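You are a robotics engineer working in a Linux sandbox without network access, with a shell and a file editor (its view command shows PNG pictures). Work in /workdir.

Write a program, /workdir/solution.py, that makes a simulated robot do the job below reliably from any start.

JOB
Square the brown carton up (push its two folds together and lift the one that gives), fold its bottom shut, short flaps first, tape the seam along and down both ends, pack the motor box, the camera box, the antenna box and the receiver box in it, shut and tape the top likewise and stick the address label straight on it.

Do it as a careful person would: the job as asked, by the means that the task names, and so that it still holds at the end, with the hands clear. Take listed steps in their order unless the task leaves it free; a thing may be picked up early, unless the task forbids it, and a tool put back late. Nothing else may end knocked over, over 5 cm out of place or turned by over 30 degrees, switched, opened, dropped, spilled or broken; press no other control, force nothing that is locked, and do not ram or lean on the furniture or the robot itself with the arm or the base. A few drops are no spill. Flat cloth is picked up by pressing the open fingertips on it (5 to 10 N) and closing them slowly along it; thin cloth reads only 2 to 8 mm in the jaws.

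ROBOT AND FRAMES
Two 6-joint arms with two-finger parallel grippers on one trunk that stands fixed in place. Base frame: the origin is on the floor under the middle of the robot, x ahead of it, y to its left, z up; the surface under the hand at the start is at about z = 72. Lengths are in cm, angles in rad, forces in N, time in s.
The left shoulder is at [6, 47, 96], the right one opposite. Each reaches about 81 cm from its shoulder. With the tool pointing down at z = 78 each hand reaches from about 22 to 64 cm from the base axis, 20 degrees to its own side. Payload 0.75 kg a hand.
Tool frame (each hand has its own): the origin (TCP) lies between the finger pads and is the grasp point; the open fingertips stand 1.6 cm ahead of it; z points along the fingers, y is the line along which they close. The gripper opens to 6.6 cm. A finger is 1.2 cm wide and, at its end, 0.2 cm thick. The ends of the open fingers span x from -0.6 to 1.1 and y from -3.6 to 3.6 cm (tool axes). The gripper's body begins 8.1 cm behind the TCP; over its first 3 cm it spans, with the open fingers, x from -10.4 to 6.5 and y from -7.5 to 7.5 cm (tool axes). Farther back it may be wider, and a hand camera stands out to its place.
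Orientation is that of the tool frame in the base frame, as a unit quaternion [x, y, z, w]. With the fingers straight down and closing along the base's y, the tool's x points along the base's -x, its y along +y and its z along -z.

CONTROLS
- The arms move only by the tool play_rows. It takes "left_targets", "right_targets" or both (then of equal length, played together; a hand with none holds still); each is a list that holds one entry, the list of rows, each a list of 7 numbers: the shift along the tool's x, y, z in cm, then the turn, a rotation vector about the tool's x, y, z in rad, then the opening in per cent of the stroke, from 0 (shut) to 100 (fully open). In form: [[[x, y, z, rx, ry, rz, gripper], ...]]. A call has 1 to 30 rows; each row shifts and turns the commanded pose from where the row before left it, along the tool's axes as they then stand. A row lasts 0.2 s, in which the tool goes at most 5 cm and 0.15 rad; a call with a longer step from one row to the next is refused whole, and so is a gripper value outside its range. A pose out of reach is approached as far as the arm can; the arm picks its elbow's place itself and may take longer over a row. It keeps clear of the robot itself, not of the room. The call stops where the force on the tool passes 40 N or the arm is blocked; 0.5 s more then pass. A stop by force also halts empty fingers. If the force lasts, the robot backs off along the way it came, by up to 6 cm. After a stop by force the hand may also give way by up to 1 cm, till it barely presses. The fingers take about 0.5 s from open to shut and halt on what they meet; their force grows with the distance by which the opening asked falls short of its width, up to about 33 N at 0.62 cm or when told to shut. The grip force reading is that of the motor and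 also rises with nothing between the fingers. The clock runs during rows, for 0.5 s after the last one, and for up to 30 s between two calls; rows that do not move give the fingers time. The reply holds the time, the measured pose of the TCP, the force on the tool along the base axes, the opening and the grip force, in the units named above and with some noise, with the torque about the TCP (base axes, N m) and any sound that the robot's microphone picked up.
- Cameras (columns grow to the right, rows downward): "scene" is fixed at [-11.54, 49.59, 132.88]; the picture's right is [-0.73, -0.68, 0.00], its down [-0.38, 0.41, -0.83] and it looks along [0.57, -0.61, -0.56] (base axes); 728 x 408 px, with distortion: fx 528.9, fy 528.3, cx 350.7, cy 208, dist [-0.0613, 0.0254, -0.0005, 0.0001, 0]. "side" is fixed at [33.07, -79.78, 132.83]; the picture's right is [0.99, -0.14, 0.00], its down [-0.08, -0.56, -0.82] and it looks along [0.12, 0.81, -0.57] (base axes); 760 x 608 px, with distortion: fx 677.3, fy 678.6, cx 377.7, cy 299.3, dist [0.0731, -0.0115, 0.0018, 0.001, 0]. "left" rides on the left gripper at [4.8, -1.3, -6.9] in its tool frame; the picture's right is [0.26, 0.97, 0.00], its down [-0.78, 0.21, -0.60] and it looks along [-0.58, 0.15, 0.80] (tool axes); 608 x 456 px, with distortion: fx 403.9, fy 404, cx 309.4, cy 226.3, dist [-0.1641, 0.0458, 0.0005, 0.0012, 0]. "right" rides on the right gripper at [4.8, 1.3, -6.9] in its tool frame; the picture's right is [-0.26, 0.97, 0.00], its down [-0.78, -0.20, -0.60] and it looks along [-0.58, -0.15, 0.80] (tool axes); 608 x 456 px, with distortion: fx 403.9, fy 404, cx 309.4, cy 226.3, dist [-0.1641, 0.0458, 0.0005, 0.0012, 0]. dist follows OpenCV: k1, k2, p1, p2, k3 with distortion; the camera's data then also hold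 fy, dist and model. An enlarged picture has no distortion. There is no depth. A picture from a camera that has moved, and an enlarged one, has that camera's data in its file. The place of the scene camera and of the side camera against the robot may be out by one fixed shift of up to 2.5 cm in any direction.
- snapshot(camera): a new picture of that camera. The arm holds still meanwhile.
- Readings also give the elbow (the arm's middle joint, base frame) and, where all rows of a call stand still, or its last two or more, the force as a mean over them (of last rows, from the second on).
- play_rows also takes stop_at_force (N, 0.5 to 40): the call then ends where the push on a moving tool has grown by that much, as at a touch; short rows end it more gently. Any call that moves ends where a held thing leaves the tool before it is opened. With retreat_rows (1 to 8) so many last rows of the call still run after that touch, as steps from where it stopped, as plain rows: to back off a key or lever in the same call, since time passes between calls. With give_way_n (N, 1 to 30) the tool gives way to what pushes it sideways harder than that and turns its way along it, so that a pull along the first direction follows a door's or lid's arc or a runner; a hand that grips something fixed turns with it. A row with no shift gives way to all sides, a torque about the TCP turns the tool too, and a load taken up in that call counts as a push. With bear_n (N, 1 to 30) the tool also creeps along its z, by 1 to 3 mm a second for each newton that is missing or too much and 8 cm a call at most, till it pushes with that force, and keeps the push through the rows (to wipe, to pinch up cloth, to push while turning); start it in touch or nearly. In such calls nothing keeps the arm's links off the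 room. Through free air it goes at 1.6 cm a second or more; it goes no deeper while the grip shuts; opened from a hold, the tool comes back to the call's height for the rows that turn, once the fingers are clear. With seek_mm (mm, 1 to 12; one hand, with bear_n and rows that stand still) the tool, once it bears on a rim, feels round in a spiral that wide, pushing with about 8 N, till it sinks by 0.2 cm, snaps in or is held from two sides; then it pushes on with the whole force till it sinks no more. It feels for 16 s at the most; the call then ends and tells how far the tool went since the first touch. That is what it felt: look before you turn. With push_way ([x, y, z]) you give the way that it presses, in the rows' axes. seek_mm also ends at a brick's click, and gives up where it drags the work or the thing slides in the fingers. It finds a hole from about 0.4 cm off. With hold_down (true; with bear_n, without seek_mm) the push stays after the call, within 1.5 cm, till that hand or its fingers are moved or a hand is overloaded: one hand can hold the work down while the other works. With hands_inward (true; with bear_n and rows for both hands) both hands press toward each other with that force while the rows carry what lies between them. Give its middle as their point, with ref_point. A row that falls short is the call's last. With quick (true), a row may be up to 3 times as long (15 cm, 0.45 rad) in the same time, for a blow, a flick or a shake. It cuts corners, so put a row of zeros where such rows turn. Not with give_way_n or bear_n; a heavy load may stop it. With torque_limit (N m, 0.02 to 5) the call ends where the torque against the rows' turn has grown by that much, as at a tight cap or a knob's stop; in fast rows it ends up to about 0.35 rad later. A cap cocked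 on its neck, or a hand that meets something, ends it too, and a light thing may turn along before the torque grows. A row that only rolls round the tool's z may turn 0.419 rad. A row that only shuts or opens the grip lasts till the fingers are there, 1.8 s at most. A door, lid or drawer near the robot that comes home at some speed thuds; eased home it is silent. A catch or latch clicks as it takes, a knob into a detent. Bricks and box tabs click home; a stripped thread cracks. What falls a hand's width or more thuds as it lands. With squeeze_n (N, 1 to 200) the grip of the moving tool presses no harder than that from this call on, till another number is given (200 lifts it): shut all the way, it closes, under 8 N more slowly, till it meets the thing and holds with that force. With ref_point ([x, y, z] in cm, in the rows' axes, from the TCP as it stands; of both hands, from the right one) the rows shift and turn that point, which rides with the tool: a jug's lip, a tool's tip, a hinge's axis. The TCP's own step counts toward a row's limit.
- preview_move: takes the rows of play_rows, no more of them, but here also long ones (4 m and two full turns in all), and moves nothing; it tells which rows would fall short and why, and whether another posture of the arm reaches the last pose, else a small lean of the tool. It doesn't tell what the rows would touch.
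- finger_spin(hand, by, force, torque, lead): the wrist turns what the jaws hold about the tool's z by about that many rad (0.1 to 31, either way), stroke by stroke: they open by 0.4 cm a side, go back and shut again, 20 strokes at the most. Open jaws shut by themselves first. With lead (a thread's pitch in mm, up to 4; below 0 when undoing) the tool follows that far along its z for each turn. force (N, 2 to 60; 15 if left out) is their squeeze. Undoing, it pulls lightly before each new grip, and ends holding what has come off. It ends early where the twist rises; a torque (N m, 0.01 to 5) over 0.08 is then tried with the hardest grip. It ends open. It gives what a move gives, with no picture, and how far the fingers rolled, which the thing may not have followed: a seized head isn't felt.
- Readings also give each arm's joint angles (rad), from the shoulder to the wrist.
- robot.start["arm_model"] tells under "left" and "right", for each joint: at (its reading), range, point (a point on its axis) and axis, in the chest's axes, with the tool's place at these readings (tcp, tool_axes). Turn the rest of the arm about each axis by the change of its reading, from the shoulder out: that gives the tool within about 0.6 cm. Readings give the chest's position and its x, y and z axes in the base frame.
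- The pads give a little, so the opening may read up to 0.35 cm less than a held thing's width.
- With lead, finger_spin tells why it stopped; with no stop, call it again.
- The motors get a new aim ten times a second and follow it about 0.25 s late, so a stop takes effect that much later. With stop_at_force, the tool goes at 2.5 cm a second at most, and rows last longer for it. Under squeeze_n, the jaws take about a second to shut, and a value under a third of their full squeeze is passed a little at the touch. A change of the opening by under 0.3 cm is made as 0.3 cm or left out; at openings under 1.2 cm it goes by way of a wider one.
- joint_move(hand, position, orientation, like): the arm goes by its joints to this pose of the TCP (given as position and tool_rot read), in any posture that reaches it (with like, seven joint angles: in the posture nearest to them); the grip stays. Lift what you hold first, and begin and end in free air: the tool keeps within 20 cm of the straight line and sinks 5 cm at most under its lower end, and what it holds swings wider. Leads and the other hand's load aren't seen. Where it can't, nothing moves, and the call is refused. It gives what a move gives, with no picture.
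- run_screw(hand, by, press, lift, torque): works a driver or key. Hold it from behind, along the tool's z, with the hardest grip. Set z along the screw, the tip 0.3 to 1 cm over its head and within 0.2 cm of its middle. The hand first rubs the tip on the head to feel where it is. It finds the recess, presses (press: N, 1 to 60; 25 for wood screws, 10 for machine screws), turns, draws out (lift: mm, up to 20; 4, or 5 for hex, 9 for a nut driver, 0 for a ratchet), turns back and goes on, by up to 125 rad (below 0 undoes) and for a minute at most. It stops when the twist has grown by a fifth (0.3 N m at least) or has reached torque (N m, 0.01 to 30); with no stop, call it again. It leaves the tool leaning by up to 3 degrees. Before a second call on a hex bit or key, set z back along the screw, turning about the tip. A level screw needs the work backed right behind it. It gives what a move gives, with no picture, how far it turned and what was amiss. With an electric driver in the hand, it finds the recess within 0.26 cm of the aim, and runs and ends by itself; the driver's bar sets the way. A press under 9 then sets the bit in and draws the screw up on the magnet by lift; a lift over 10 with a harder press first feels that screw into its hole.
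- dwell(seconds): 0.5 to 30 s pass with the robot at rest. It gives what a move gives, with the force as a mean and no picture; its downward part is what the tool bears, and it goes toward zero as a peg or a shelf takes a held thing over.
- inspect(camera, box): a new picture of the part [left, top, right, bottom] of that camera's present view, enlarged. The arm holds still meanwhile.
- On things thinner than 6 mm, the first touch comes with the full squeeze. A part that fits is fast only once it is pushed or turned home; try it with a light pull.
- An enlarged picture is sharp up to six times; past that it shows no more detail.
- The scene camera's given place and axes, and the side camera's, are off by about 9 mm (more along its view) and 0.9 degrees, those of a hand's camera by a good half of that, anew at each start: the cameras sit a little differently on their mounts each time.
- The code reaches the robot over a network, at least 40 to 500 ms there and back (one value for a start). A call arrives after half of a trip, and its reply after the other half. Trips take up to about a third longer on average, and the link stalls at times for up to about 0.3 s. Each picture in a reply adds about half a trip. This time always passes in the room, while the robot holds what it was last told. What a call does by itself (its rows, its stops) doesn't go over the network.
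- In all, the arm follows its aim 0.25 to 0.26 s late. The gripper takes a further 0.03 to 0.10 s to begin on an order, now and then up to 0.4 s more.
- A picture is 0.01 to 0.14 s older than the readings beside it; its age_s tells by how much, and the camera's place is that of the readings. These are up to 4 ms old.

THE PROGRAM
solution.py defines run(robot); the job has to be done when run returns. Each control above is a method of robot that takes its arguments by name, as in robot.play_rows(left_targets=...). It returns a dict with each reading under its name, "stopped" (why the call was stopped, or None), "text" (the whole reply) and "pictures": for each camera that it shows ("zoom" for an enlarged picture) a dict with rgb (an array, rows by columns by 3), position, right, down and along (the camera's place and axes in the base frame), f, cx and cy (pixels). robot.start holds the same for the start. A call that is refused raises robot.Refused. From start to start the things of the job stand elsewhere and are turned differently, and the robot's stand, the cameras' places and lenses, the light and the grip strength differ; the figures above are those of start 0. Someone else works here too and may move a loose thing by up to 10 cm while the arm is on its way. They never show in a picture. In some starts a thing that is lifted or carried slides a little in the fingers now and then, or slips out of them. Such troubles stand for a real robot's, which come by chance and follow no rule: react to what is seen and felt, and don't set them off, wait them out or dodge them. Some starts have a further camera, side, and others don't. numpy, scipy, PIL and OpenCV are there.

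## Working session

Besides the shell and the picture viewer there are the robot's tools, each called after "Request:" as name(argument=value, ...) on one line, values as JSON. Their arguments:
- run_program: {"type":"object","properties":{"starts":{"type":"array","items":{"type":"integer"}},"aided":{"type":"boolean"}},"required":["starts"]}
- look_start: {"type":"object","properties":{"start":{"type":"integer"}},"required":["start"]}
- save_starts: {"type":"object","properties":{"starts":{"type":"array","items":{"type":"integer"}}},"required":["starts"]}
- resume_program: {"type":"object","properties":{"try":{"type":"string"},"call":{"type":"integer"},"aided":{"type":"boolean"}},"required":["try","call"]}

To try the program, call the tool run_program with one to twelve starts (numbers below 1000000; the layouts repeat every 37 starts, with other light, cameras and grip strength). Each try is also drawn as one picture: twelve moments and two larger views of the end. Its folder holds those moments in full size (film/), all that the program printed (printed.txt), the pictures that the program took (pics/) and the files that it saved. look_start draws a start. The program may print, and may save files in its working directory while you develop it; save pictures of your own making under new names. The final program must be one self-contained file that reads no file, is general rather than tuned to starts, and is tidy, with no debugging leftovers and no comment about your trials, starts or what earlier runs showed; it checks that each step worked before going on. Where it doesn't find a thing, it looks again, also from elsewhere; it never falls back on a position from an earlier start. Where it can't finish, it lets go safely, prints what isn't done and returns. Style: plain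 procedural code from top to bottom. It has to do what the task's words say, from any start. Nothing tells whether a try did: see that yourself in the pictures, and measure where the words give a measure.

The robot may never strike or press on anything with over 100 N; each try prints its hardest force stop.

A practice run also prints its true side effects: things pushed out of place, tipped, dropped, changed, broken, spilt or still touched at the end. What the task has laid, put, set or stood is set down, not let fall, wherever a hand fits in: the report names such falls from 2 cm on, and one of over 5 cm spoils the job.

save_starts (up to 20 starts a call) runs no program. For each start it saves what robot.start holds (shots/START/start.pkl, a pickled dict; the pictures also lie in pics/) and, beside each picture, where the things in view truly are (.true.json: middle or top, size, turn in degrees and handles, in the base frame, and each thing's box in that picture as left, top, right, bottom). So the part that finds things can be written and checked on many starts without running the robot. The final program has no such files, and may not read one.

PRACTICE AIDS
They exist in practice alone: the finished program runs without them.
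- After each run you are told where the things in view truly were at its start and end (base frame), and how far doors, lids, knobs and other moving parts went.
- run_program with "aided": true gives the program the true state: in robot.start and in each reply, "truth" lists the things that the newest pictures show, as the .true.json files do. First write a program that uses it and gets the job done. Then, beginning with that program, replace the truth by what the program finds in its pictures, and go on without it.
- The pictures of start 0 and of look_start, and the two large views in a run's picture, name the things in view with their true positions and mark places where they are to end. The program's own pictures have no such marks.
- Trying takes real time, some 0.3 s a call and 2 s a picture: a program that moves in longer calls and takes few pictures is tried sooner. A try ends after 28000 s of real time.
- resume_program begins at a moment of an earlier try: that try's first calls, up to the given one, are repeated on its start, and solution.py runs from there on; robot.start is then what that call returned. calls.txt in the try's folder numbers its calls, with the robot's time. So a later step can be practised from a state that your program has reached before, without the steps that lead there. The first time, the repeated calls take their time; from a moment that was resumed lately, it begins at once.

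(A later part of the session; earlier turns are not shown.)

```bash
cd /workdir; cat src/7_turn.py src/8_flaps.py src/9c_job.py
```

```text
# ---------------------------------------------------------------- turning the carton

def choose_bench():
    """The place of the table where the standing carton and both hands have the most room."""
    u, options = -Y, []
    swept = np.vstack([(15.5 * CIRCLE + Z * z) @ frame(u, Z).T + 17 * Z for z in (-11.6, -6, 0, 6, 11.6)] + [14 * CIRCLE + Z * z for z in (1, 7)])
    for foot in (vec(x, y, TABLE) for x in np.arange(37, 42) for y in range(-17, -7)):
        rooms = [clearance(hand, [clamp_pose(hand, foot + rise * Z, u, roll, 0, back) for back in (0, 2.5)], OPEN, ("carton",))
                 for hand in HANDS for rise, roll in ((12.6, 85), (9.1, 75), (9, 255))]
        options.append((min(gap(foot + swept, ("table", "carton")), *rooms, 2.2) - 0.1 * abs(foot[0] - 39.5) - 0.05 * abs(foot[1] + 10), foot))
    JOB["bench"] = max(options, key=lambda option: option[0])[1]


def clamp(point, yaw, rolls, tilt, back=0.0, force=0.0):
    u = heading(yaw)
    return {hand: at(*clamp_pose(hand, point, u, roll, tilt, back), push=-SIDE[hand] * force * u) for hand, roll in zip(HANDS, rolls)}


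def check_clamp():
    print('   span', norm(pose("left")[0] - pose("right")[0]))
    if abs(norm(pose("left")[0] - pose("right")[0]) - LENGTH) > 1.6:
        raise Trouble("the hands do not hold the carton")


def roll_carton(start, end, height, openings, force):
    """Clamp the carton between the hands, roll it over at a height and set it down; start and end are (point, yaw, rolls, tilt)."""
    def part_way(k, z):
        point, *angles = (a + (b - a) * k for a, b in zip(start, end))
        return vec(*point[:2], z), *angles

    reach({hand: at(tip + 5 * Z, tool, openings[hand]) for hand, (tip, tool, _, _) in clamp(*start, 3).items()})
    move(clamp(*start, 2))
    settle(*HANDS)
    move(clamp(*start, 0.2), *[clamp(*start, 0.2, force)] * 3, clamp(start[0] + 1.5 * Z, *start[1:], 0.2, force), speed=0.6)
    check_clamp()
    lifted = [clamp(*part_way(k, height), 0.2, force) for k in np.linspace(0, 1, int(max(end[2] - start[2]) / 10) + 2)]
    move(*lifted, clamp(*part_way(1, end[0][2] + 1.2), 0.2, force), speed=1.5, swing=0.09)
    check_clamp()
    move(*[clamp(*end, 0.2, force)] * 2, *[clamp(*end, 0.2)] * 2, clamp(*end, 1.5), speed=0.6)
    move(clamp(*end, 3), clamp(end[0] + 5 * Z, *end[1:], 3.5))


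def find_rolled_carton(views, radius):
    """Find the carton near the bench, lying or standing, whichever fits the pictures better."""
    fits = []
    for lying in (True, False):
        set_carton(x=JOB["bench"][0], y=JOB["bench"][1], yaw=-90, lying=lying, shear=90)
        fits += [JOB["carton"]] if find_carton((), views, radius) else []
    set_carton(**max(fits, key=lambda carton: carton["match"], default={}))
    return bool(fits)


def stand_up():
    """Square the lying carton and stand it on the bench with its bottom flaps up; the shut left hand is only a pivot."""
    bench = JOB["bench"]
    for _ in range(4):
        if "rolled" in JOB:
            locate("carton", find_rolled_carton, HANDS, bench + 12 * Z, 42, -Y)
        if not JOB["carton"]["lying"]:
            return
        square_up()
        start = carton_frame(JOB["carton"])[0] + 0.8 * Z, JOB["carton"]["yaw"], vec(12, 12), 7
        JOB["rolled"] = True
        roll_carton(start, (bench + vec(0.8, 0, 12.6), -90, vec(85, 106), 0), 89, dict(left=0, right=OPEN), 8)
        set_carton(x=bench[0], y=bench[1], yaw=-90, lying=False, shear=90)
    raise Trouble("the carton does not roll over")


def corner_hold(hand, point, yaw, skew, tilt, back, force, lead):
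    """A hand astride one of two opposite upright edges; `yaw` is the seam's way to the left and `skew`, 1 or -1, picks the diagonal."""
    s, corner, bisector = SIDE[hand], turn(Z, yaw) @ vec(LENGTH, skew * BREADTH, 0) / 2, yaw + 45 * skew
    facing = (bisector + 95) / 2
    inward = s * heading(facing)
    tip = point - s * (corner - 2 * heading(2 * bisector - facing)) - (0.4 + back) * inward
    return at(tip, frame(inward * cos(tilt) - Z * sin(tilt), np.cross(Z, inward)), 4, s * force * turn(Z, -lead) @ unit(corner))


def twist_carton(by, force):
    """Slide the standing carton to the bench while turning it by as much of an angle as one hold allows.

    Between two holds it stands farther from the robot's deck, if there is room.
    """
    middle, yaw, goal = carton_frame(JOB["carton"])[0], JOB["carton"]["yaw"], JOB["bench"]
    holds = []
    for skew in (1, -1):
        diagonal = 102 + wrap(yaw + 34.6 * skew - 102, 180)
        if 44 < diagonal < 160:
            holds.append((np.clip(by, 48 - diagonal, 158 - diagonal), diagonal - 34.6 * skew, skew))
    step, start, skew = min(holds, key=lambda hold: abs(by - hold[0]))
    if abs(by - step) > 7:
        places = np.linspace(vec(39.5, -10, TABLE), goal, 6)
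        goal = next((place for place in places if gap(place + 14 * CIRCLE + 4 * Z, ("table", "carton")) > 1.5), goal)
    shares = np.linspace(0, 1, 12)

    def hold(hand, tilts, k, back=0.0, force=0.0, rise=0.0):
        point = middle + (3 + rise) * Z + k * (goal - middle) * (1, 1, 0)
        return corner_hold(hand, point, start + k * step, skew, np.interp(k, (0, 1), tilts), back, force, np.clip(k * step, -12, 12))

    def merit(hand, tilts):
        poses = [hold(hand, tilts, *place)[:2] for place in [(0, 4, 0, 5), (0, 3), *zip(shares), (1, 3), (1, 4, 0, 5)]]
        clear = clearance(hand, poses, 4, ("carton",))
        if clear < 0.5:
            return clear - 9
        return min(0.25, *[ease(hand, inverse(hand, *target)) for target in poses]) - 0.001 * abs(tilts[0] - tilts[1]) - 0.001 * tilts[0]

    tilts = {hand: max(itertools.product((30, 40, 50, 60, 70), repeat=2), key=partial(merit, hand)) for hand in HANDS}

    def stage(*place):
        return {hand: hold(hand, tilts[hand], *place) for hand in HANDS}

    reach(stage(0, 4, 0, 5))
    move(stage(0, 2.5))
    settle(*HANDS, within=0.3)
    move(stage(0), *[stage(0, 0, force)] * 2, speed=0.7)
    move(*[stage(k, 0, force) for k in shares], speed=1.4)
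    move(stage(1)); twlog('eased', start + step)
    move(stage(1, 3), speed=1.4)
    move(stage(1, 4, 0, 5))
    set_carton(x=goal[0], y=goal[1], yaw=yaw + step)


def centre_carton(*free):
    """Look at the standing carton, and bring it to the bench with u to the right if it is not there; returns its middle and u."""
    for _ in range(7):
        middle, u = locate_carton(*free)
        off = wrap(-90 - JOB["carton"]["yaw"] - 30) + 30
        bench, force = JOB["bench"], 9 if JOB["carton"]["under"] else 5
        if abs(off) < 7 and norm((middle - bench)[:2]) < 1.8:
            return middle, u
        twist_carton(off, force)
    raise Trouble("the carton does not turn into place")


def swap_ends():
    """Name the carton's ends the other way round, so that centring it turns it half round."""
    carton = JOB["carton"]
    set_carton(yaw=carton["yaw"] - 180, **{flap: carton[other] for flap, other in zip(FLAPS, FLAPS[2:] + FLAPS[:2])})


def turn_over():
    """Turn the carton from its taped bottom up to its open top up."""
    middle, _ = centre_carton()
    bench = JOB["bench"]
    roll_carton((middle - 3.5 * Z, JOB["carton"]["yaw"], vec(75, 75), 0), (bench + 9 * Z, -90, vec(255, 255), 0), 92, dict(left=OPEN, right=OPEN), 7)
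    set_carton(x=bench[0], y=bench[1], yaw=-90, **{**UNFOLDED, "under": 90})


# ---------------------------------------------------------------- the flaps

def flap_axes(outward, angle):
    """The way along a flap from its hinge and the normal of its outer face."""
    return Z * cos(angle) - outward * sin(angle), outward * cos(angle) + Z * sin(angle)


def spring(stiffness, angle, lever):
    """The force with which a flap that is folded for the first time pushes back."""
    return stiffness * np.radians(0.425 * abs(angle) + 5.4) / lever


def short_flap_stage(middle, u, angle, off=0.0, rise=0.0):
    """Each hand's inner finger on a short flap; past the level, the outer finger closes on the wall and pinches the fold."""
    v, stage = np.cross(Z, u), {}
    opening = OPEN if angle <= 90 else np.clip(4.8 * sin(angle) - 0.3 * cos(angle) + np.interp(angle, (100, 125), (1.6, 0.3)), 1.2, OPEN)
    force = spring(50, angle, 4.8) if angle > -5 and not off else 0
    for hand in HANDS:
        along, normal = flap_axes(SIDE[hand] * u, angle)
        tip = middle + SIDE[hand] * (11.2 + opening / 2) * u + 3.5 * v + (5.25 + rise) * Z + 4.8 * along + (0.3 + off) * normal
        stage[hand] = at(tip, frame(v * sin(25) - Z * cos(25), -u), opening, -force * (normal if angle < 90 else Z * sin(angle)))
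    return stage


def fold_short_flaps(middle, u):
    """Fold both short flaps right in, so that they spring back to about level."""
    stage = partial(short_flap_stage, middle, u)
    reach(stage(-20, 2, 2))
    move(stage(-20, 1))
    settle(*HANDS)
    move(*[stage(angle) for angle in range(-17, 169, 5)], *[{hand: at(*target[:2], 0, NONE) for hand, target in stage(175).items()}] * 4)
    move(*[{hand: at(opening=4.6, push=NONE) for hand in HANDS}] * 3)
    move(stage(100, 1), stage(60, 3), stage(60, 3, 8), speed=1.5)
    set_carton(left=95, right=95)


def long_flap_target(hand, top, u, way, angle, opening, moment=0.0, off=0.0, rise=0.0):
    """A hand that comes down along the seam and bends its long flap inward (way 1) or outward (-1) with a fingertip.

    Open, it stands astride the flap. The two hands push in one line, so that the carton neither slides nor twists.
    """
    outward, inward = SIDE[hand] * np.cross(Z, u), -SIDE[hand] * u
    along, normal = flap_axes(way * outward, way * angle)
    tip = 7.65 * outward + 5.4 * along
    if way * angle < 0:
        tip, normal = 7.65 * outward + LONG_FLAP * along - 2.2 * Z, way * outward
    tip += (0.4 + off) * normal - way * opening / 2 * outward + (0.4 - np.interp(angle, (20, 60), (0, 1)) * (opening > 0)) * inward + rise * Z
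    return at(top + tip, frame((0.8 + 0.15 * way) * inward - Z, outward), opening, -moment / 5.4 * normal)


def bend_long_flaps(top, u, end, astride=True):
    """Bend both long flaps at once to an angle; they spring back about half way."""
    way, starts = np.sign(end), vec(JOB["carton"]["near"], JOB["carton"]["far"])

    def stage(share, moment=0.0, off=0.0, rise=0.0):
        angles = starts + share * (end - starts)
        openings = np.interp(way * angles, (5, 35), (4.6, 2.5)) * astride
        return {hand: long_flap_target(hand, top, u, way, angle, opening, moment, off, rise) for hand, angle, opening in zip(HANDS, angles, openings)}

    reach(stage(0, 0, 1.7, 6))
    move(stage(0, 0, 1.7), speed=1.5)
    settle(*HANDS, within=0.3)
    for k in range(4): move(*[stage(share, np.interp(share, (0, 0.3, 0.9, 1), (0, 25, 33, 33 if astride else 48))) for share in np.linspace(k/4, (k+1)/4, 6)], speed=1); flog(end)
    move(stage(0.9), stage(0.55, 0, 0.5), stage(0.5, 0, 0.8, 6), speed=1.2)
    set_carton(near=0.55 * end, far=0.55 * end)


def lift_off(hand, by):
    tip = aim(hand)[0]
    move({hand: at(tip + 0.5 * Z, push=NONE)}, {hand: at(tip + by)}, speed=2)


def fold_flaps():
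    """Fold the short flaps and then the long ones, till the pictures show all four folded."""
    for _ in range(6):
        middle, u = centre_carton(*FLAPS)
        near, right, far, left = (JOB["carton"][flap] for flap in FLAPS)
        if min(near, far) > 39:
            return
        if min(left, right) < 60 and max(near, far) < 20:
            fold_short_flaps(middle, u)
        elif min(near, far) < 18:
            bend_long_flaps(middle + 5.5 * Z, u, 60)
        else:
            bend_long_flaps(middle + 5.5 * Z, u, 90, astride=False)
    raise Trouble("the flaps do not stay folded")


def hold_flaps(top, u):
    """Press both long flaps down near the left end, with one of the left hand's fingers on each."""
    tool, point = frame(u - Z, -np.cross(Z, u)), top - 8 * u
    reach({"left": at(point + 9 * Z, tool, OPEN)})
    go("left", point + 5 * Z)
    settle("left")
    move({"left": at(point + 3 * Z, push=-3 * Z)}, *[{"left": at(point + 0.2 * Z, opening=5, push=-16 * Z)}] * 2, speed=0.7)
    set_carton(near=90, far=90)
    if not -1.3 < (pose("left")[0] - top)[2] < 1.2:
        raise Trouble("the long flaps do not lie flat")


# ---------------------------------------------------------------- the job

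def back_off(hand):
    """Take a hand a little way out of where it is, by the first straight move that is in reach."""
    tip, tool = aim(hand)
    for way in (unit(Z - tool[:, 2]), Z, -tool[:, 2], unit(shoulder(hand) + 20 * Z - tip)):
        if straight(hand, ARM[hand]["q"], [(tip, tool, 0, NONE), (tip + 10 * way, tool, 0, NONE)], [6]):
            return go(hand, tip + 10 * way, speed=1.5)


def note_loss(hand):
    """Where a thing has left a hand, expect it below that hand."""
    name, tip = ARM[hand]["holds"][0], pose(hand)[0]
    if name in BOXES:
        JOB[name] = vec(*tip[:2], DECK if tip[0] < DECK_FRONT else TABLE), 0
    ARM[hand].update(load=None, holds=None, point=NONE)


def let_go():
    """Take the pressure off, back both hands away and put down what they hold."""
    for hand in HANDS:
        if ARM[hand]["holds"] and width(hand) < 1.5:
            note_loss(hand)
    loose = {hand: at(opening=min(width(hand) + 2, OPEN) if ARM[hand]["load"] is None else None, push=NONE) for hand in HANDS}
    move(loose, loose, loose)
    for hand in HANDS:
        back_off(hand)
    for hand in HANDS:
        if ARM[hand]["holds"] == ("gun",):
            lay_gun_down()
        elif ARM[hand]["holds"]:
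            put_on_deck(hand)


def attempt(step, *args):
    """Do a step; where it goes wrong, get the hands clear and begin it again."""
    for tries_left in (3, 2, 1, 0):
        try:
            return step(*args)
        except (Trouble, LINK["robot"].Refused) as trouble:
            print(f"{step.__name__.replace('_', ' ')}: {trouble}")
            if step is not let_go:
                attempt(let_go)
            if not tries_left:
                raise Trouble(trouble) from None


def make_room():
    attempt(look_round)
    JOB["gun home"] = JOB["gun"]
    while names := [name for name in BOXES if JOB[name][0][2] == TABLE]:
        attempt(park_box, max(names, key=lambda name: best_grasp(name, JOB[name])[0]))


def put_carton_up():
    attempt(open_up)
    choose_bench()
    attempt(stand_up)


def tape_seam():
    attempt(tape_half)
    swap_ends()
    attempt(tape_half)


def pack_boxes():
    attempt(turn_over)
    for name in PACKING:
        attempt(pack_box, name)


def run(robot):
    connect(robot)
    shut = partial(attempt, fold_flaps)
    steps = [("finding the things", make_room), ("squaring the carton up", put_carton_up), ("folding its bottom shut", shut),
             ("taping the bottom", tape_seam), ("packing the boxes", pack_boxes), ("shutting the top", shut),
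             ("taping the top", tape_seam), ("sticking the label on", partial(attempt, stick_label))]
    try:
        while steps:
            steps[0][1]()
            del steps[0]
        attempt(travel, {hand: (REST, OPEN) for hand in HANDS})
    except Trouble as trouble:
        print(f"Stopped, because {trouble}. Not done: {', '.join(name for name, _ in steps) or 'going to rest'}.")
```

```bash
cd /workdir; cat src/2_sight.py src/3_things.py
```

```text
# ---------------------------------------------------------------- pictures

LENS = {hand: vec(4.76, 1.26 * SIDE[hand], -8.52) for hand in HANDS}
GAZE = {hand: unit(vec(-0.58, -0.15 * SIDE[hand], 0.8)) for hand in HANDS}


def picture(hand):
    """A picture of a hand's camera without distortion, with the readings that belong to it."""
    shot = LINK["robot"].snapshot(camera=hand)["pictures"][hand]
    lens = np.array([[shot["f"], 0, shot["cx"]], [0, shot.get("fy", shot["f"]), shot["cy"]], [0, 0, 1]])
    rgb = cv2.undistort(shot["rgb"], lens, np.asarray(shot.get("dist", np.zeros(5)), float))
    axes = Rotation.from_matrix(np.column_stack([shot["right"], shot["down"], shot["along"]])).as_matrix()
    view = dict(hand=hand, rgb=rgb, lens=lens, read=(read_joints(hand), np.asarray(shot["position"], float), axes),
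                arms={arm: (read_joints(arm), width(arm)) for arm in HANDS})
    place(view, ARM[hand]["offset"], ARM[hand]["mount"])
    hide_arms(view, 14 if "white" in ARM[hand] else 30)
    return view


def hide_arms(view, margin):
    parts = [body(hand, q + ARM[hand]["offset"], opening) for hand, (q, opening) in view["arms"].items()]
    own = HANDS.index(view["hand"])
    view["hidden"] = cover(view, parts[own][:2] + parts[own][7:], margin) | cover(view, parts[1 - own], margin // 2)


def place(view, offset, mount):
    """Work out where the camera truly was, given the joints' offsets and the error of its mount."""
    q, eye, axes = view["read"]
    read_tip, read_tool = forward(view["hand"], q)
    tip, tool = forward(view["hand"], q + offset)
    view["eye"] = tip + tool @ (read_tool.T @ (eye - read_tip) + mount[:3])
    view["axes"] = tool @ read_tool.T @ axes @ cv2.Rodrigues(mount[3:])[0]


def project(view, points):
    seen = (points - view["eye"]) @ view["axes"]
    return (seen / np.maximum(seen[..., 2:], 0.5)) @ view["lens"][:2].T


def rays(view, pixels):
    return np.column_stack([pixels, np.ones(len(pixels))]) @ np.linalg.inv(view["lens"]).T @ view["axes"].T


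def cover(view, shapes, margin=0, scale=1.0):
    """A mask of the pixels that convex sets of points cover."""
    mask = np.zeros([round(side * scale) for side in view["rgb"].shape[:2]], np.uint8)
    for points in shapes:
        points = points[(points - view["eye"]) @ view["axes"][:, 2] > 0.5]
        if len(points) > 2:
            pixels = np.clip((project(view, points) + 0.5) * scale - 0.5, -4000, 4000)
            cv2.fillConvexPoly(mask, cv2.convexHull(np.round(pixels * 8).astype(np.int32)), 1, shift=3)
    return cv2.dilate(mask, np.ones((2 * margin + 1,) * 2, np.uint8)) > 0 if margin else mask > 0


# ---------------------------------------------------------------- calibration

def landmarks(view):
    grey = cv2.resize(cv2.cvtColor(view["rgb"], cv2.COLOR_RGB2GRAY), None, fx=2, fy=2, interpolation=cv2.INTER_CUBIC)
    mask = cv2.resize((~view["hidden"]).astype(np.uint8), grey.shape[::-1], interpolation=cv2.INTER_NEAREST)
    marks, looks = cv2.SIFT_create(1500, contrastThreshold=0.02).detectAndCompute(grey, mask)
    if len(marks) < 2:
        return np.zeros((0, 3)), None
    pixels = (np.array([mark.pt for mark in marks]) - 0.75) / 2
    return rays(view, pixels) @ view["axes"], looks


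def crossing(eyes0, rays0, eyes1, rays1):
    """Where pairs of rays come nearest, and by what angle they miss each other."""
    rays0, rays1 = (r / np.linalg.norm(r, axis=1, keepdims=True) for r in (rays0, rays1))
    base, normal = eyes1 - eyes0, np.cross(rays0, rays1)
    square = (normal**2).sum(1) + 1e-9
    depth = (np.cross(base, rays1) * normal).sum(1) / square
    spread = np.sqrt((np.cross(base, rays0)**2).sum(1) + (np.cross(base, rays1)**2).sum(1))
    return eyes0 + rays0 * depth[:, None], (base * normal).sum(1) / spread


def pair_landmarks(views):
    """Rows of (first view, second view, ray in the first, ray in the second) for landmarks seen twice."""
    marks, pairs = [landmarks(view) for view in views], []
    for i, j in itertools.combinations(range(len(views)), 2):
        if marks[i][1] is None or marks[j][1] is None or norm(views[i]["eye"] - views[j]["eye"]) < 3:
            continue
        alike = np.array([(a.queryIdx, a.trainIdx) for a, b in cv2.BFMatcher().knnMatch(marks[i][1], marks[j][1], k=2)
                          if a.distance < 0.72 * b.distance], int).reshape(-1, 2)
        first, second = marks[i][0][alike[:, 0]], marks[j][0][alike[:, 1]]
        points, miss = crossing(views[i]["eye"], first @ views[i]["axes"].T, views[j]["eye"], second @ views[j]["axes"].T)
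        likely = (np.abs(miss) < 0.14) & (np.abs(points[:, 2] - TABLE - 10) < 35) & (points[:, 0] > 10)
        if likely.sum() >= 10:
            first, second = first[likely], second[likely]
            fits = cv2.findEssentialMat(first[:, :2], second[:, :2], np.eye(3), cv2.RANSAC, 0.999, 0.003)[1]
            if fits is not None and fits.sum() >= 10:
                kept = np.flatnonzero(fits)
                pairs += [(i, j, *first[k], *second[k]) for k in kept[::1 + len(kept) // 120]]
    return np.array(pairs).reshape(-1, 8)


def calibrate(views):
    """Find the joints' offsets and the cameras' mount errors that make all views agree.

    Returns the landmarks' places, or None where the pictures do not settle it.
    """
    pairs = pair_landmarks(views)
    if len(pairs) < 150:
        return None
    i, j = pairs[:, :2].astype(int).T
    usual = np.tile(np.r_[np.radians([0.7, 0.7, 0.9, 2.5, 2.5, 2.5]), [0.5] * 3, [0.009] * 3], 2)

    def cross(x):
        for view in views:
            errors = (x * usual).reshape(2, 2, 6)[HANDS.index(view["hand"])]
            place(view, *errors)
        eyes, axes = (np.array([view[key] for view in views]) for key in ("eye", "axes"))
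        return crossing(eyes[i], np.einsum("nij,nj->ni", axes[i], pairs[:, 2:5]), eyes[j], np.einsum("nij,nj->ni", axes[j], pairs[:, 5:]))

    x = np.zeros(24)
    for noise in (0.05, 0.02, 0.008, 0.004, 0.002, 0.0015):
        def misfit(x):
            miss = cross(x)[1] / noise
            return np.r_[np.sign(miss) * np.sqrt(np.log1p(miss**2)), x]
        x = least_squares(misfit, x, method="lm", max_nfev=150).x
    points, miss = cross(x)
    good = np.abs(miss) < 0.003
    if good.mean() < 0.6:
        return None
    for hand, (offset, mount) in zip(HANDS, (x * usual).reshape(2, 2, 6)):
        ARM[hand]["q"] = ARM[hand]["q"] + offset - ARM[hand]["offset"]
        ARM[hand].update(offset=offset, mount=mount)
    for view in views:
        hide_arms(view, 14)
    for hand in HANDS:
        shades = np.vstack([shade(view)[~view["hidden"][::2, ::2]] for view in views if view["hand"] == hand])
        ARM[hand]["white"] = np.median(shades[(shades[:, 2] > 70) & (np.hypot(*shades.T[:2]) < 0.25)], axis=0)
    return points[good]


# ---------------------------------------------------------------- matching shapes to colours

# hue, its spread either way (degrees) and the least strength, in the plane of log(red/green) and log(blue/green)
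COLOURS = dict(brown=(-55, 16, 0.23), orange=(-57, 22, 0.3), red=(-4, 20, 0.17), yellow=(-81, 14, 0.28),
               green=(-147, 26, 0.13), blue=(130, 30, 0.28))


def shade(view):
    """A half-size picture of log(red/green), log(blue/green) and brightness."""
    red, green, blue = cv2.split(cv2.resize(view["rgb"].astype(np.float32), None, fx=0.5, fy=0.5, interpolation=cv2.INTER_AREA) + 5)
    return np.dstack([np.log(red / green), np.log(blue / green), (red + green + blue) / 3])


def filled(likeness):
    """A colour's map with the print and glare filled in that lie between its patches."""
    _, patches, stats, _ = cv2.connectedComponentsWithStats((likeness > 0.2).astype(np.uint8))
    mask = (patches > 0) & (stats[patches, cv2.CC_STAT_AREA] >= 5)
    count, groups = cv2.connectedComponents(cv2.dilate(mask.astype(np.uint8), np.ones((21, 21), np.uint8)))
    inside = np.full(likeness.shape, -1, np.float32)
    for group in range(1, count):
        cv2.fillConvexPoly(inside, cv2.convexHull(np.argwhere(mask & (groups == group))[:, ::-1].astype(np.int32)), 0.6)
    return np.maximum(likeness, inside)


def solid(likeness):
    """A colour's map with everything filled in that it encloses."""
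    outlines, _ = cv2.findContours((likeness > 0).astype(np.uint8), cv2.RETR_EXTERNAL, cv2.CHAIN_APPROX_SIMPLE)
    inside = cv2.drawContours(np.zeros(likeness.shape, np.uint8), outlines, -1, 1, cv2.FILLED)
    return np.where(cv2.erode(inside, np.ones((3, 3), np.uint8)), 1, likeness)


def tint(view, colour):
    """From -1 to 1, how much each pixel of the half-size picture has a colour; 0 where an arm hides it."""
    if colour not in view:
        white = ARM[view["hand"]]["white"]
        a, b, light = np.moveaxis(shade(view) - white * (1, 1, 0), -1, 0)
        strength = np.hypot(a, b)
        if colour.endswith(" box"):
            likeness = filled(tint(view, colour[:-4]))
        elif colour == "carton":
            likeness = solid(tint(view, "brown"))
        elif colour in COLOURS:
            hue, spread, least = COLOURS[colour]
            off = np.abs(wrap(np.degrees(np.arctan2(b, a)) - hue))
            likeness = np.minimum.reduce([(spread - off) / 5, (strength / least - 1) * 3, (light - 16) / 5])
        elif colour == "white":
            likeness = np.minimum((light / white[2] - 0.85) * 5, (0.19 - strength) * 15)
        else:
            likeness = np.minimum((0.68 - light / white[2]) * 8, (0.4 - strength) * 10)
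        view[colour] = (np.clip(likeness, -1, 1) * ~view["hidden"][::2, ::2]).astype(np.float32)
    return view[colour]


def agreement(views, layers):
    """The sum of the tints under coloured shapes, listed from front to back, and the number of pixels that show."""
    total = count = 0
    for view in views:
        free = ~view["hidden"][::2, ::2]
        for colour, shapes in layers:
            mask = cover(view, shapes, scale=0.5) & free
            total, count, free = total + tint(view, colour)[mask].sum(), count + np.count_nonzero(mask), free & ~mask
    return total, count


def fit(views, model, guesses, steps, bonus=0.0):
    """The values for which a model's shapes best cover their colours, and their mean tint there.

    The bonus makes up for print and glare, which leave parts of a thing without its colour.
    """
    guesses, steps = np.atleast_2d(guesses).astype(float), np.diag(steps)
    views = [view for view in views if agreement([view], model(*guesses[0]))[1] > 40]

    def misfit(x):
        total, count = agreement(views, model(*x @ steps))
        return -total - bonus * count

    def improve(x, size):
        simplex = x + np.vstack([0 * x, size * np.eye(len(x))])
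        return minimize(misfit, x, method="Nelder-Mead", options=dict(initial_simplex=simplex, xatol=0.04, fatol=np.inf, maxfev=250)).x

    best = min((improve(x, 1) for x in guesses @ np.linalg.inv(steps)), key=misfit)
    best = improve(improve(best, -0.6), 0.25) @ steps
    total, count = agreement(views, model(*best))
    return best, total / (count + 100)


def in_view(views, parts):
    """Whether the pictures between them show most of the corners of some blocks."""
    points = np.vstack([corners(part) for part in parts])
    shown = np.zeros(len(points), bool)
    for view in views:
        columns, rows = np.clip(project(view, points) + 1, 0, np.add(view["hidden"].shape[::-1], 1)).astype(int).T
        shown |= ~np.pad(view["hidden"], 1, constant_values=True)[rows, columns]
    return shown.mean() >= 0.7


def spot(views, height, patches, middle, radius, yaws):
    """Search the plane at a height for a pattern of coloured rectangles (colour, x, y, length, width, weight).

    Returns x, y and yaw of the best place within a radius of the middle.
    """
    cell, rim = 0.5, int(max(np.hypot(abs(x) + length / 2, abs(y) + wide / 2) for _, x, y, length, wide, _ in patches) * 2) + 1
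    line = np.arange(-int(radius / cell) - rim, int(radius / cell) + rim + 1) * cell
    ground = np.stack(np.meshgrid(middle[0] + line, middle[1] + line, [height], indexing="ij"), -1)[:, :, 0]
    pixels = [((project(view, ground) - 0.5) / 2).astype(np.float32) for view in views]
    maps = {}
    for colour in {patch[0] for patch in patches}:
        layers = [cv2.remap(tint(view, colour), where, None, cv2.INTER_LINEAR) for view, where in zip(views, pixels)]
        maps[colour] = sum(layers) / (sum(np.abs(layer) for layer in layers) + 0.5)
    near = np.stack(np.meshgrid(*[np.arange(-rim, rim + 1) * cell] * 2, indexing="ij"), -1)
    outside = np.hypot(*np.meshgrid(line, line)) > radius
    found = []
    for yaw in yaws:
        local, score = near @ turn(Z, yaw)[:2, :2], 0
        for colour, x, y, length, wide, weight in patches:
            inside = (np.abs(local - (x, y)) < (length / 2, wide / 2)).all(-1).astype(np.float32)
            score = score + weight * cv2.filter2D(maps[colour], -1, inside / inside.sum())
        i, j = np.unravel_index(np.argmax(score - 99 * outside), outside.shape)
        found.append((score[i, j], *ground[i, j, :2], yaw))
    return np.array(max(found)[1:])


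# ---------------------------------------------------------------- the things

BOXES = {"motor box": ("blue box", (5.2, 5.2, 4.0)), "camera box": ("yellow box", (5.6, 4.4, 3.6)),
         "antenna box": ("green box", (9.2, 3.8, 2.8)), "receiver box": ("red box", (6.6, 4.4, 2.4))}
LENGTH, BREADTH, HEIGHT, CARD, TOP = 22.74, 15.66, 10.1, 0.36, 5.3
SHORT_FLAP, LONG_FLAP = 6.84, 7.6
FLAPS = ("near", "right", "far", "left")
UNFOLDED = dict.fromkeys((*FLAPS, "under"), 0)
LABEL_HEIGHT, GUN_HEIGHT = 79.5, 74.9
CIRCLE = np.array([heading(angle) for angle in range(0, 360, 20)])


def placed(x, y, z, yaw, parts):
    """Blocks given as (middle, size) in a thing's own axes, put in the base frame."""
    axes = turn(Z, yaw)
    return [block(vec(x, y, z) + axes @ middle, axes, size) for middle, size in parts]


def find_box(name, views, middle, radius):
    """Look for a box within a radius of a point on the surface that it stands on."""
    colour, size = BOXES[name]

    def parts(x, y, yaw):
        return placed(x, y, middle[2], yaw, [(Z * size[2] / 2, size)])

    guess = spot(views, middle[2] + size[2] - 0.5, [(colour, 0, 0, *size[:2], 1), (colour, 0, 0, size[0] + 5, size[1] + 5, -1)],
                 middle, radius, range(0, 180, 10))
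    guesses = [guess + (0, 0, more) for more in (0, 45, 90, 135)]
    found, quality = fit(views, lambda *x: [(colour, [corners(part) for part in parts(*x)])], guesses, (0.6, 0.6, 10), 0.3)
    if quality < 0.2 or not in_view(views, parts(*found)):
        return False
    WORLD[name], JOB[name] = parts(*found), (vec(*found[:2], middle[2]), found[2])
    return True


def flat_carton(x, y, yaw):
    return placed(x, y, TABLE, yaw, [((0, 0, 0.45), (36.3, HEIGHT, 0.9)), ((-3.7, 0, 0.2), (28.9, HEIGHT + 2 * SHORT_FLAP, 0.4)),
                                     ((-7.4, 0, 0.2), (21.5, HEIGHT + 2 * LONG_FLAP, 0.4)),
                                     ((7.4, 0, 1.1), (21.5, HEIGHT + 2 * LONG_FLAP, 0.4))])


def find_flat_carton(views, middle, radius):
    guess = spot(views, TABLE + 0.7, [("brown", 0, 0, 36, 25, 1), ("brown", 0, 0, 42, 31, -0.5)], middle, radius, range(-160, -19, 5))
    found, quality = fit(views, lambda *x: [("brown", [corners(part) for part in flat_carton(*x)])], guess, (1, 1, 3))
    if quality < 0.75 or not in_view(views, flat_carton(*found)):
        return False
    WORLD["carton"], JOB["flat carton"] = flat_carton(*found), (vec(*found[:2], TABLE), found[2])
    return True


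def carton_frame(carton):
    """The middle of the carton and its axes: along the seam, across it, and toward the flaps that are worked on."""
    u, place = heading(carton["yaw"]), vec(carton["x"], carton["y"], TABLE)
    if carton["lying"]:
        return place + BREADTH / 2 * (cos(carton["shear"]) * u + sin(carton["shear"]) * Z), np.column_stack([u, Z, np.cross(u, Z)])
    return place + Z * (HEIGHT / 2 + (0.2 if carton["under"] else LONG_FLAP)), turn(Z, carton["yaw"])


def carton_faces(carton):
    """The walls and flaps as quadrangles; a flap's angle is 0 in line with its wall and 90 when shut."""
    slant = heading(carton["shear"]) * BREADTH / 2
    folds = [X * LENGTH / 2 * a + slant * b for a, b in ((-1, -1), (1, -1), (1, 1), (-1, 1), (-1, -1))]
    faces = []
    for a, b, depth, flap in zip(folds, folds[1:], (LONG_FLAP, SHORT_FLAP) * 2, FLAPS):
        along = unit(b - a)
        inward = vec(-along[1], along[0], 0)
        faces.append([a - Z * HEIGHT / 2, b - Z * HEIGHT / 2, b + Z * HEIGHT / 2, a + Z * HEIGHT / 2])
        for way, angle in ((Z, carton[flap]), (-Z, carton["under"])):
            hinge = way * (HEIGHT / 2 + 0.4 * max(sin(angle), 0))
            rim = hinge + depth * (way * cos(angle) + inward * sin(angle))
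            faces.append([a + 0.5 * along + hinge, b - 0.5 * along + hinge, b - 0.5 * along + rim, a + 0.5 * along + rim])
    middle, axes = carton_frame(carton)
    return middle + np.array(faces) @ axes.T


def set_carton(**changes):
    """Note what is known of the carton, and keep the arms clear of it."""
    carton = JOB["carton"] = {**JOB.get("carton", {}), **changes}
    axes = turn(Z, carton["yaw"])
    local = carton_faces(carton).reshape(-1, 3) @ axes
    WORLD["carton"] = [block(axes @ (local.min(0) + local.max(0)) / 2, axes, np.ptp(local, axis=0))]


def find_carton(free, views, radius):
    """Fit the squared carton's place, and the angles named in `free`, to the pictures."""
    names = [name for name in ("x", "y", "yaw", *free) if name not in FLAPS]
    carton, steps = dict(JOB["carton"]), (1.5, 1.5, 5, 12)[:len(names)]

    def model(*values, **changes):
        faces = carton_faces({**carton, **dict(zip(names, values)), **changes})
        return [("carton", [*faces, faces[::3].reshape(-1, 3)])]

    guess = vec(*[carton[name] for name in names])
    around = [guess + np.pad((*heading(way)[:2] * radius * 0.6, yaw), (0, len(names) - 3)) for way in (0, 90, 180, 270) for yaw in (-30, 30)]
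    around += [guess + (0, aside, 0, 30 - guess[3]) for aside in (-8, 0, 8) if "shear" in free]
    for guesses, least in ((guess, 0.88), ([guess, *around], 0.77)):
        found, quality = fit(views, model, guesses, steps)
        flaps = [flap for flap in FLAPS if flap in free]
        for flap in flaps * 2:
            expected = JOB["carton"][flap]
            carton[flap] = max(expected + np.arange(-180, 181, 6), key=lambda angle: -1e9 if not -95 < angle < 100 else
                               agreement(views, model(*found, **{flap: angle}))[0] - 2 * abs(angle - expected))
            found, quality = fit(views, model, found, np.divide(steps, 2)) if flap == flaps[-1] else (found, quality)
        if quality > least and all(found[3:] < 100):
            set_carton(**{**carton, **dict(zip(names, found)), "match": agreement(views, model(*found))[0]})
            return in_view(views, WORLD["carton"])
    return False


def find_label(views, middle, radius, least=0.45):
    """Look for the label on its feeder; its yaw points toward the feeder."""
    def parts(x, y, yaw):
        return placed(x, y, LABEL_HEIGHT, yaw, [((0, 0, 0), (9, 6, 0.05)), ((4.15, 0, -3.75), (10.9, 11.7, 7.5))])

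    patches = [("white", 1.5, 0, 6, 6, 1.5), ("dark", 7.2, 0, 5, 11.5, 1), ("dark", 2, 4.5, 6, 2.6, 0.5), ("dark", 2, -4.5, 6, 2.6, 0.5)]
    guess = spot(views, LABEL_HEIGHT, patches, middle, radius, range(-50, 51, 5))
    found, quality = fit(views, lambda *x: [(colour, [corners(part)]) for colour, part in zip(("white", "dark"), parts(*x))],
                         guess, (0.6, 0.6, 4))
    if quality < least or not in_view(views, parts(*found)[:1]):
        return False
    WORLD["label"], WORLD["feeder"] = parts(*found)[:1], placed(*found[:2], LABEL_HEIGHT, found[2], [((3.8, 0, -3.75), (12, 11.8, 7.5))])
    JOB["label"] = vec(*found[:2], LABEL_HEIGHT), found[2]
    return True


def gun_layers(origin, axes):
    """The tape gun's coloured parts, seen from the side of its red hub; its x runs from the handle to the roller."""
    def drum(radius, low, high):
        return origin + np.vstack([vec(3.85, 1, z) + radius * CIRCLE for z in (low, high)]) @ axes.T

    handle = corners(block(origin + axes @ vec(-8.55, -1.6, 0), axes, (12.6, 2.1, 3.4)))
    return [("red", [drum(3.55, 2.4, 2.5), handle]), ("orange", [drum(5.4, -2.4, 2.4)])]


def gun_parts(origin, axes):
    parts = [((-8.5, -1.6, 0), (12.8, 2.2, 3.6)), ((3.85, 1, 0), (10.7, 6, 5.8)), ((3.85, 1, 0), (6, 10.7, 5.8)), ((11.4, -3.2, 0), (8.6, 6.1, 5.8))]
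    return [block(origin + axes @ middle, axes, size) for middle, size in parts]


def find_gun(views, middle, radius):
    patches = [("red", 3.85, 1, 5, 5, 1), ("red", -8.5, -1.6, 12, 2, 1), ("orange", 3.85, 1, 11, 11, 1.5), ("red", -8.5, -1.6, 14, 7, -1)]
    guess = spot(views, TABLE + 5, patches, middle, radius, range(-60, 61, 5))
    (x, y, yaw), quality = fit(views, lambda x, y, yaw: gun_layers(vec(x, y, GUN_HEIGHT), turn(Z, yaw)), guess, (0.6, 0.6, 3), 0.2)
    parts = gun_parts(vec(x, y, GUN_HEIGHT), turn(Z, yaw))
    if quality < (0.4 if radius > 5 else 0.1) or not in_view(views, parts[:2]):
        return False
    WORLD["gun"], JOB["gun"] = parts, (vec(x, y, GUN_HEIGHT), yaw)
    return True


def find_leaflet(points):
    """The tall leaflet at the back, as a block behind the leaning plane that holds the most landmarks."""
    points = np.array([point for point in points if point[0] > 55 and abs(point[1] + 15) < 45 and gap(point[None]) > 1.8]).reshape(-1, 3)
    planes = []
    for yaw in range(-40, 41, 2):
        depths = points @ turn(Z, yaw) @ turn(Y, 20) @ X
        planes += [(np.sum(np.abs(depths - depth) < 0.6), yaw, depth) for depth in depths[::10]]
    count, yaw, depth = max(planes, default=(0, 0, 0))
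    if count < 40:
        return block((80, -15, TABLE), np.eye(3), (36, 70, 56))
    axes = turn(Z, yaw) @ turn(Y, 20)
    local = points @ axes
    left = np.percentile(local[np.abs(local[:, 0] - depth) < 0.6, 1], 95) + 3
    foot = (TABLE - depth * axes[2, 0]) / axes[2, 2]
    return block(axes @ vec(depth + 10, left - 23, foot + 13), axes, (20, 46, 32))
```

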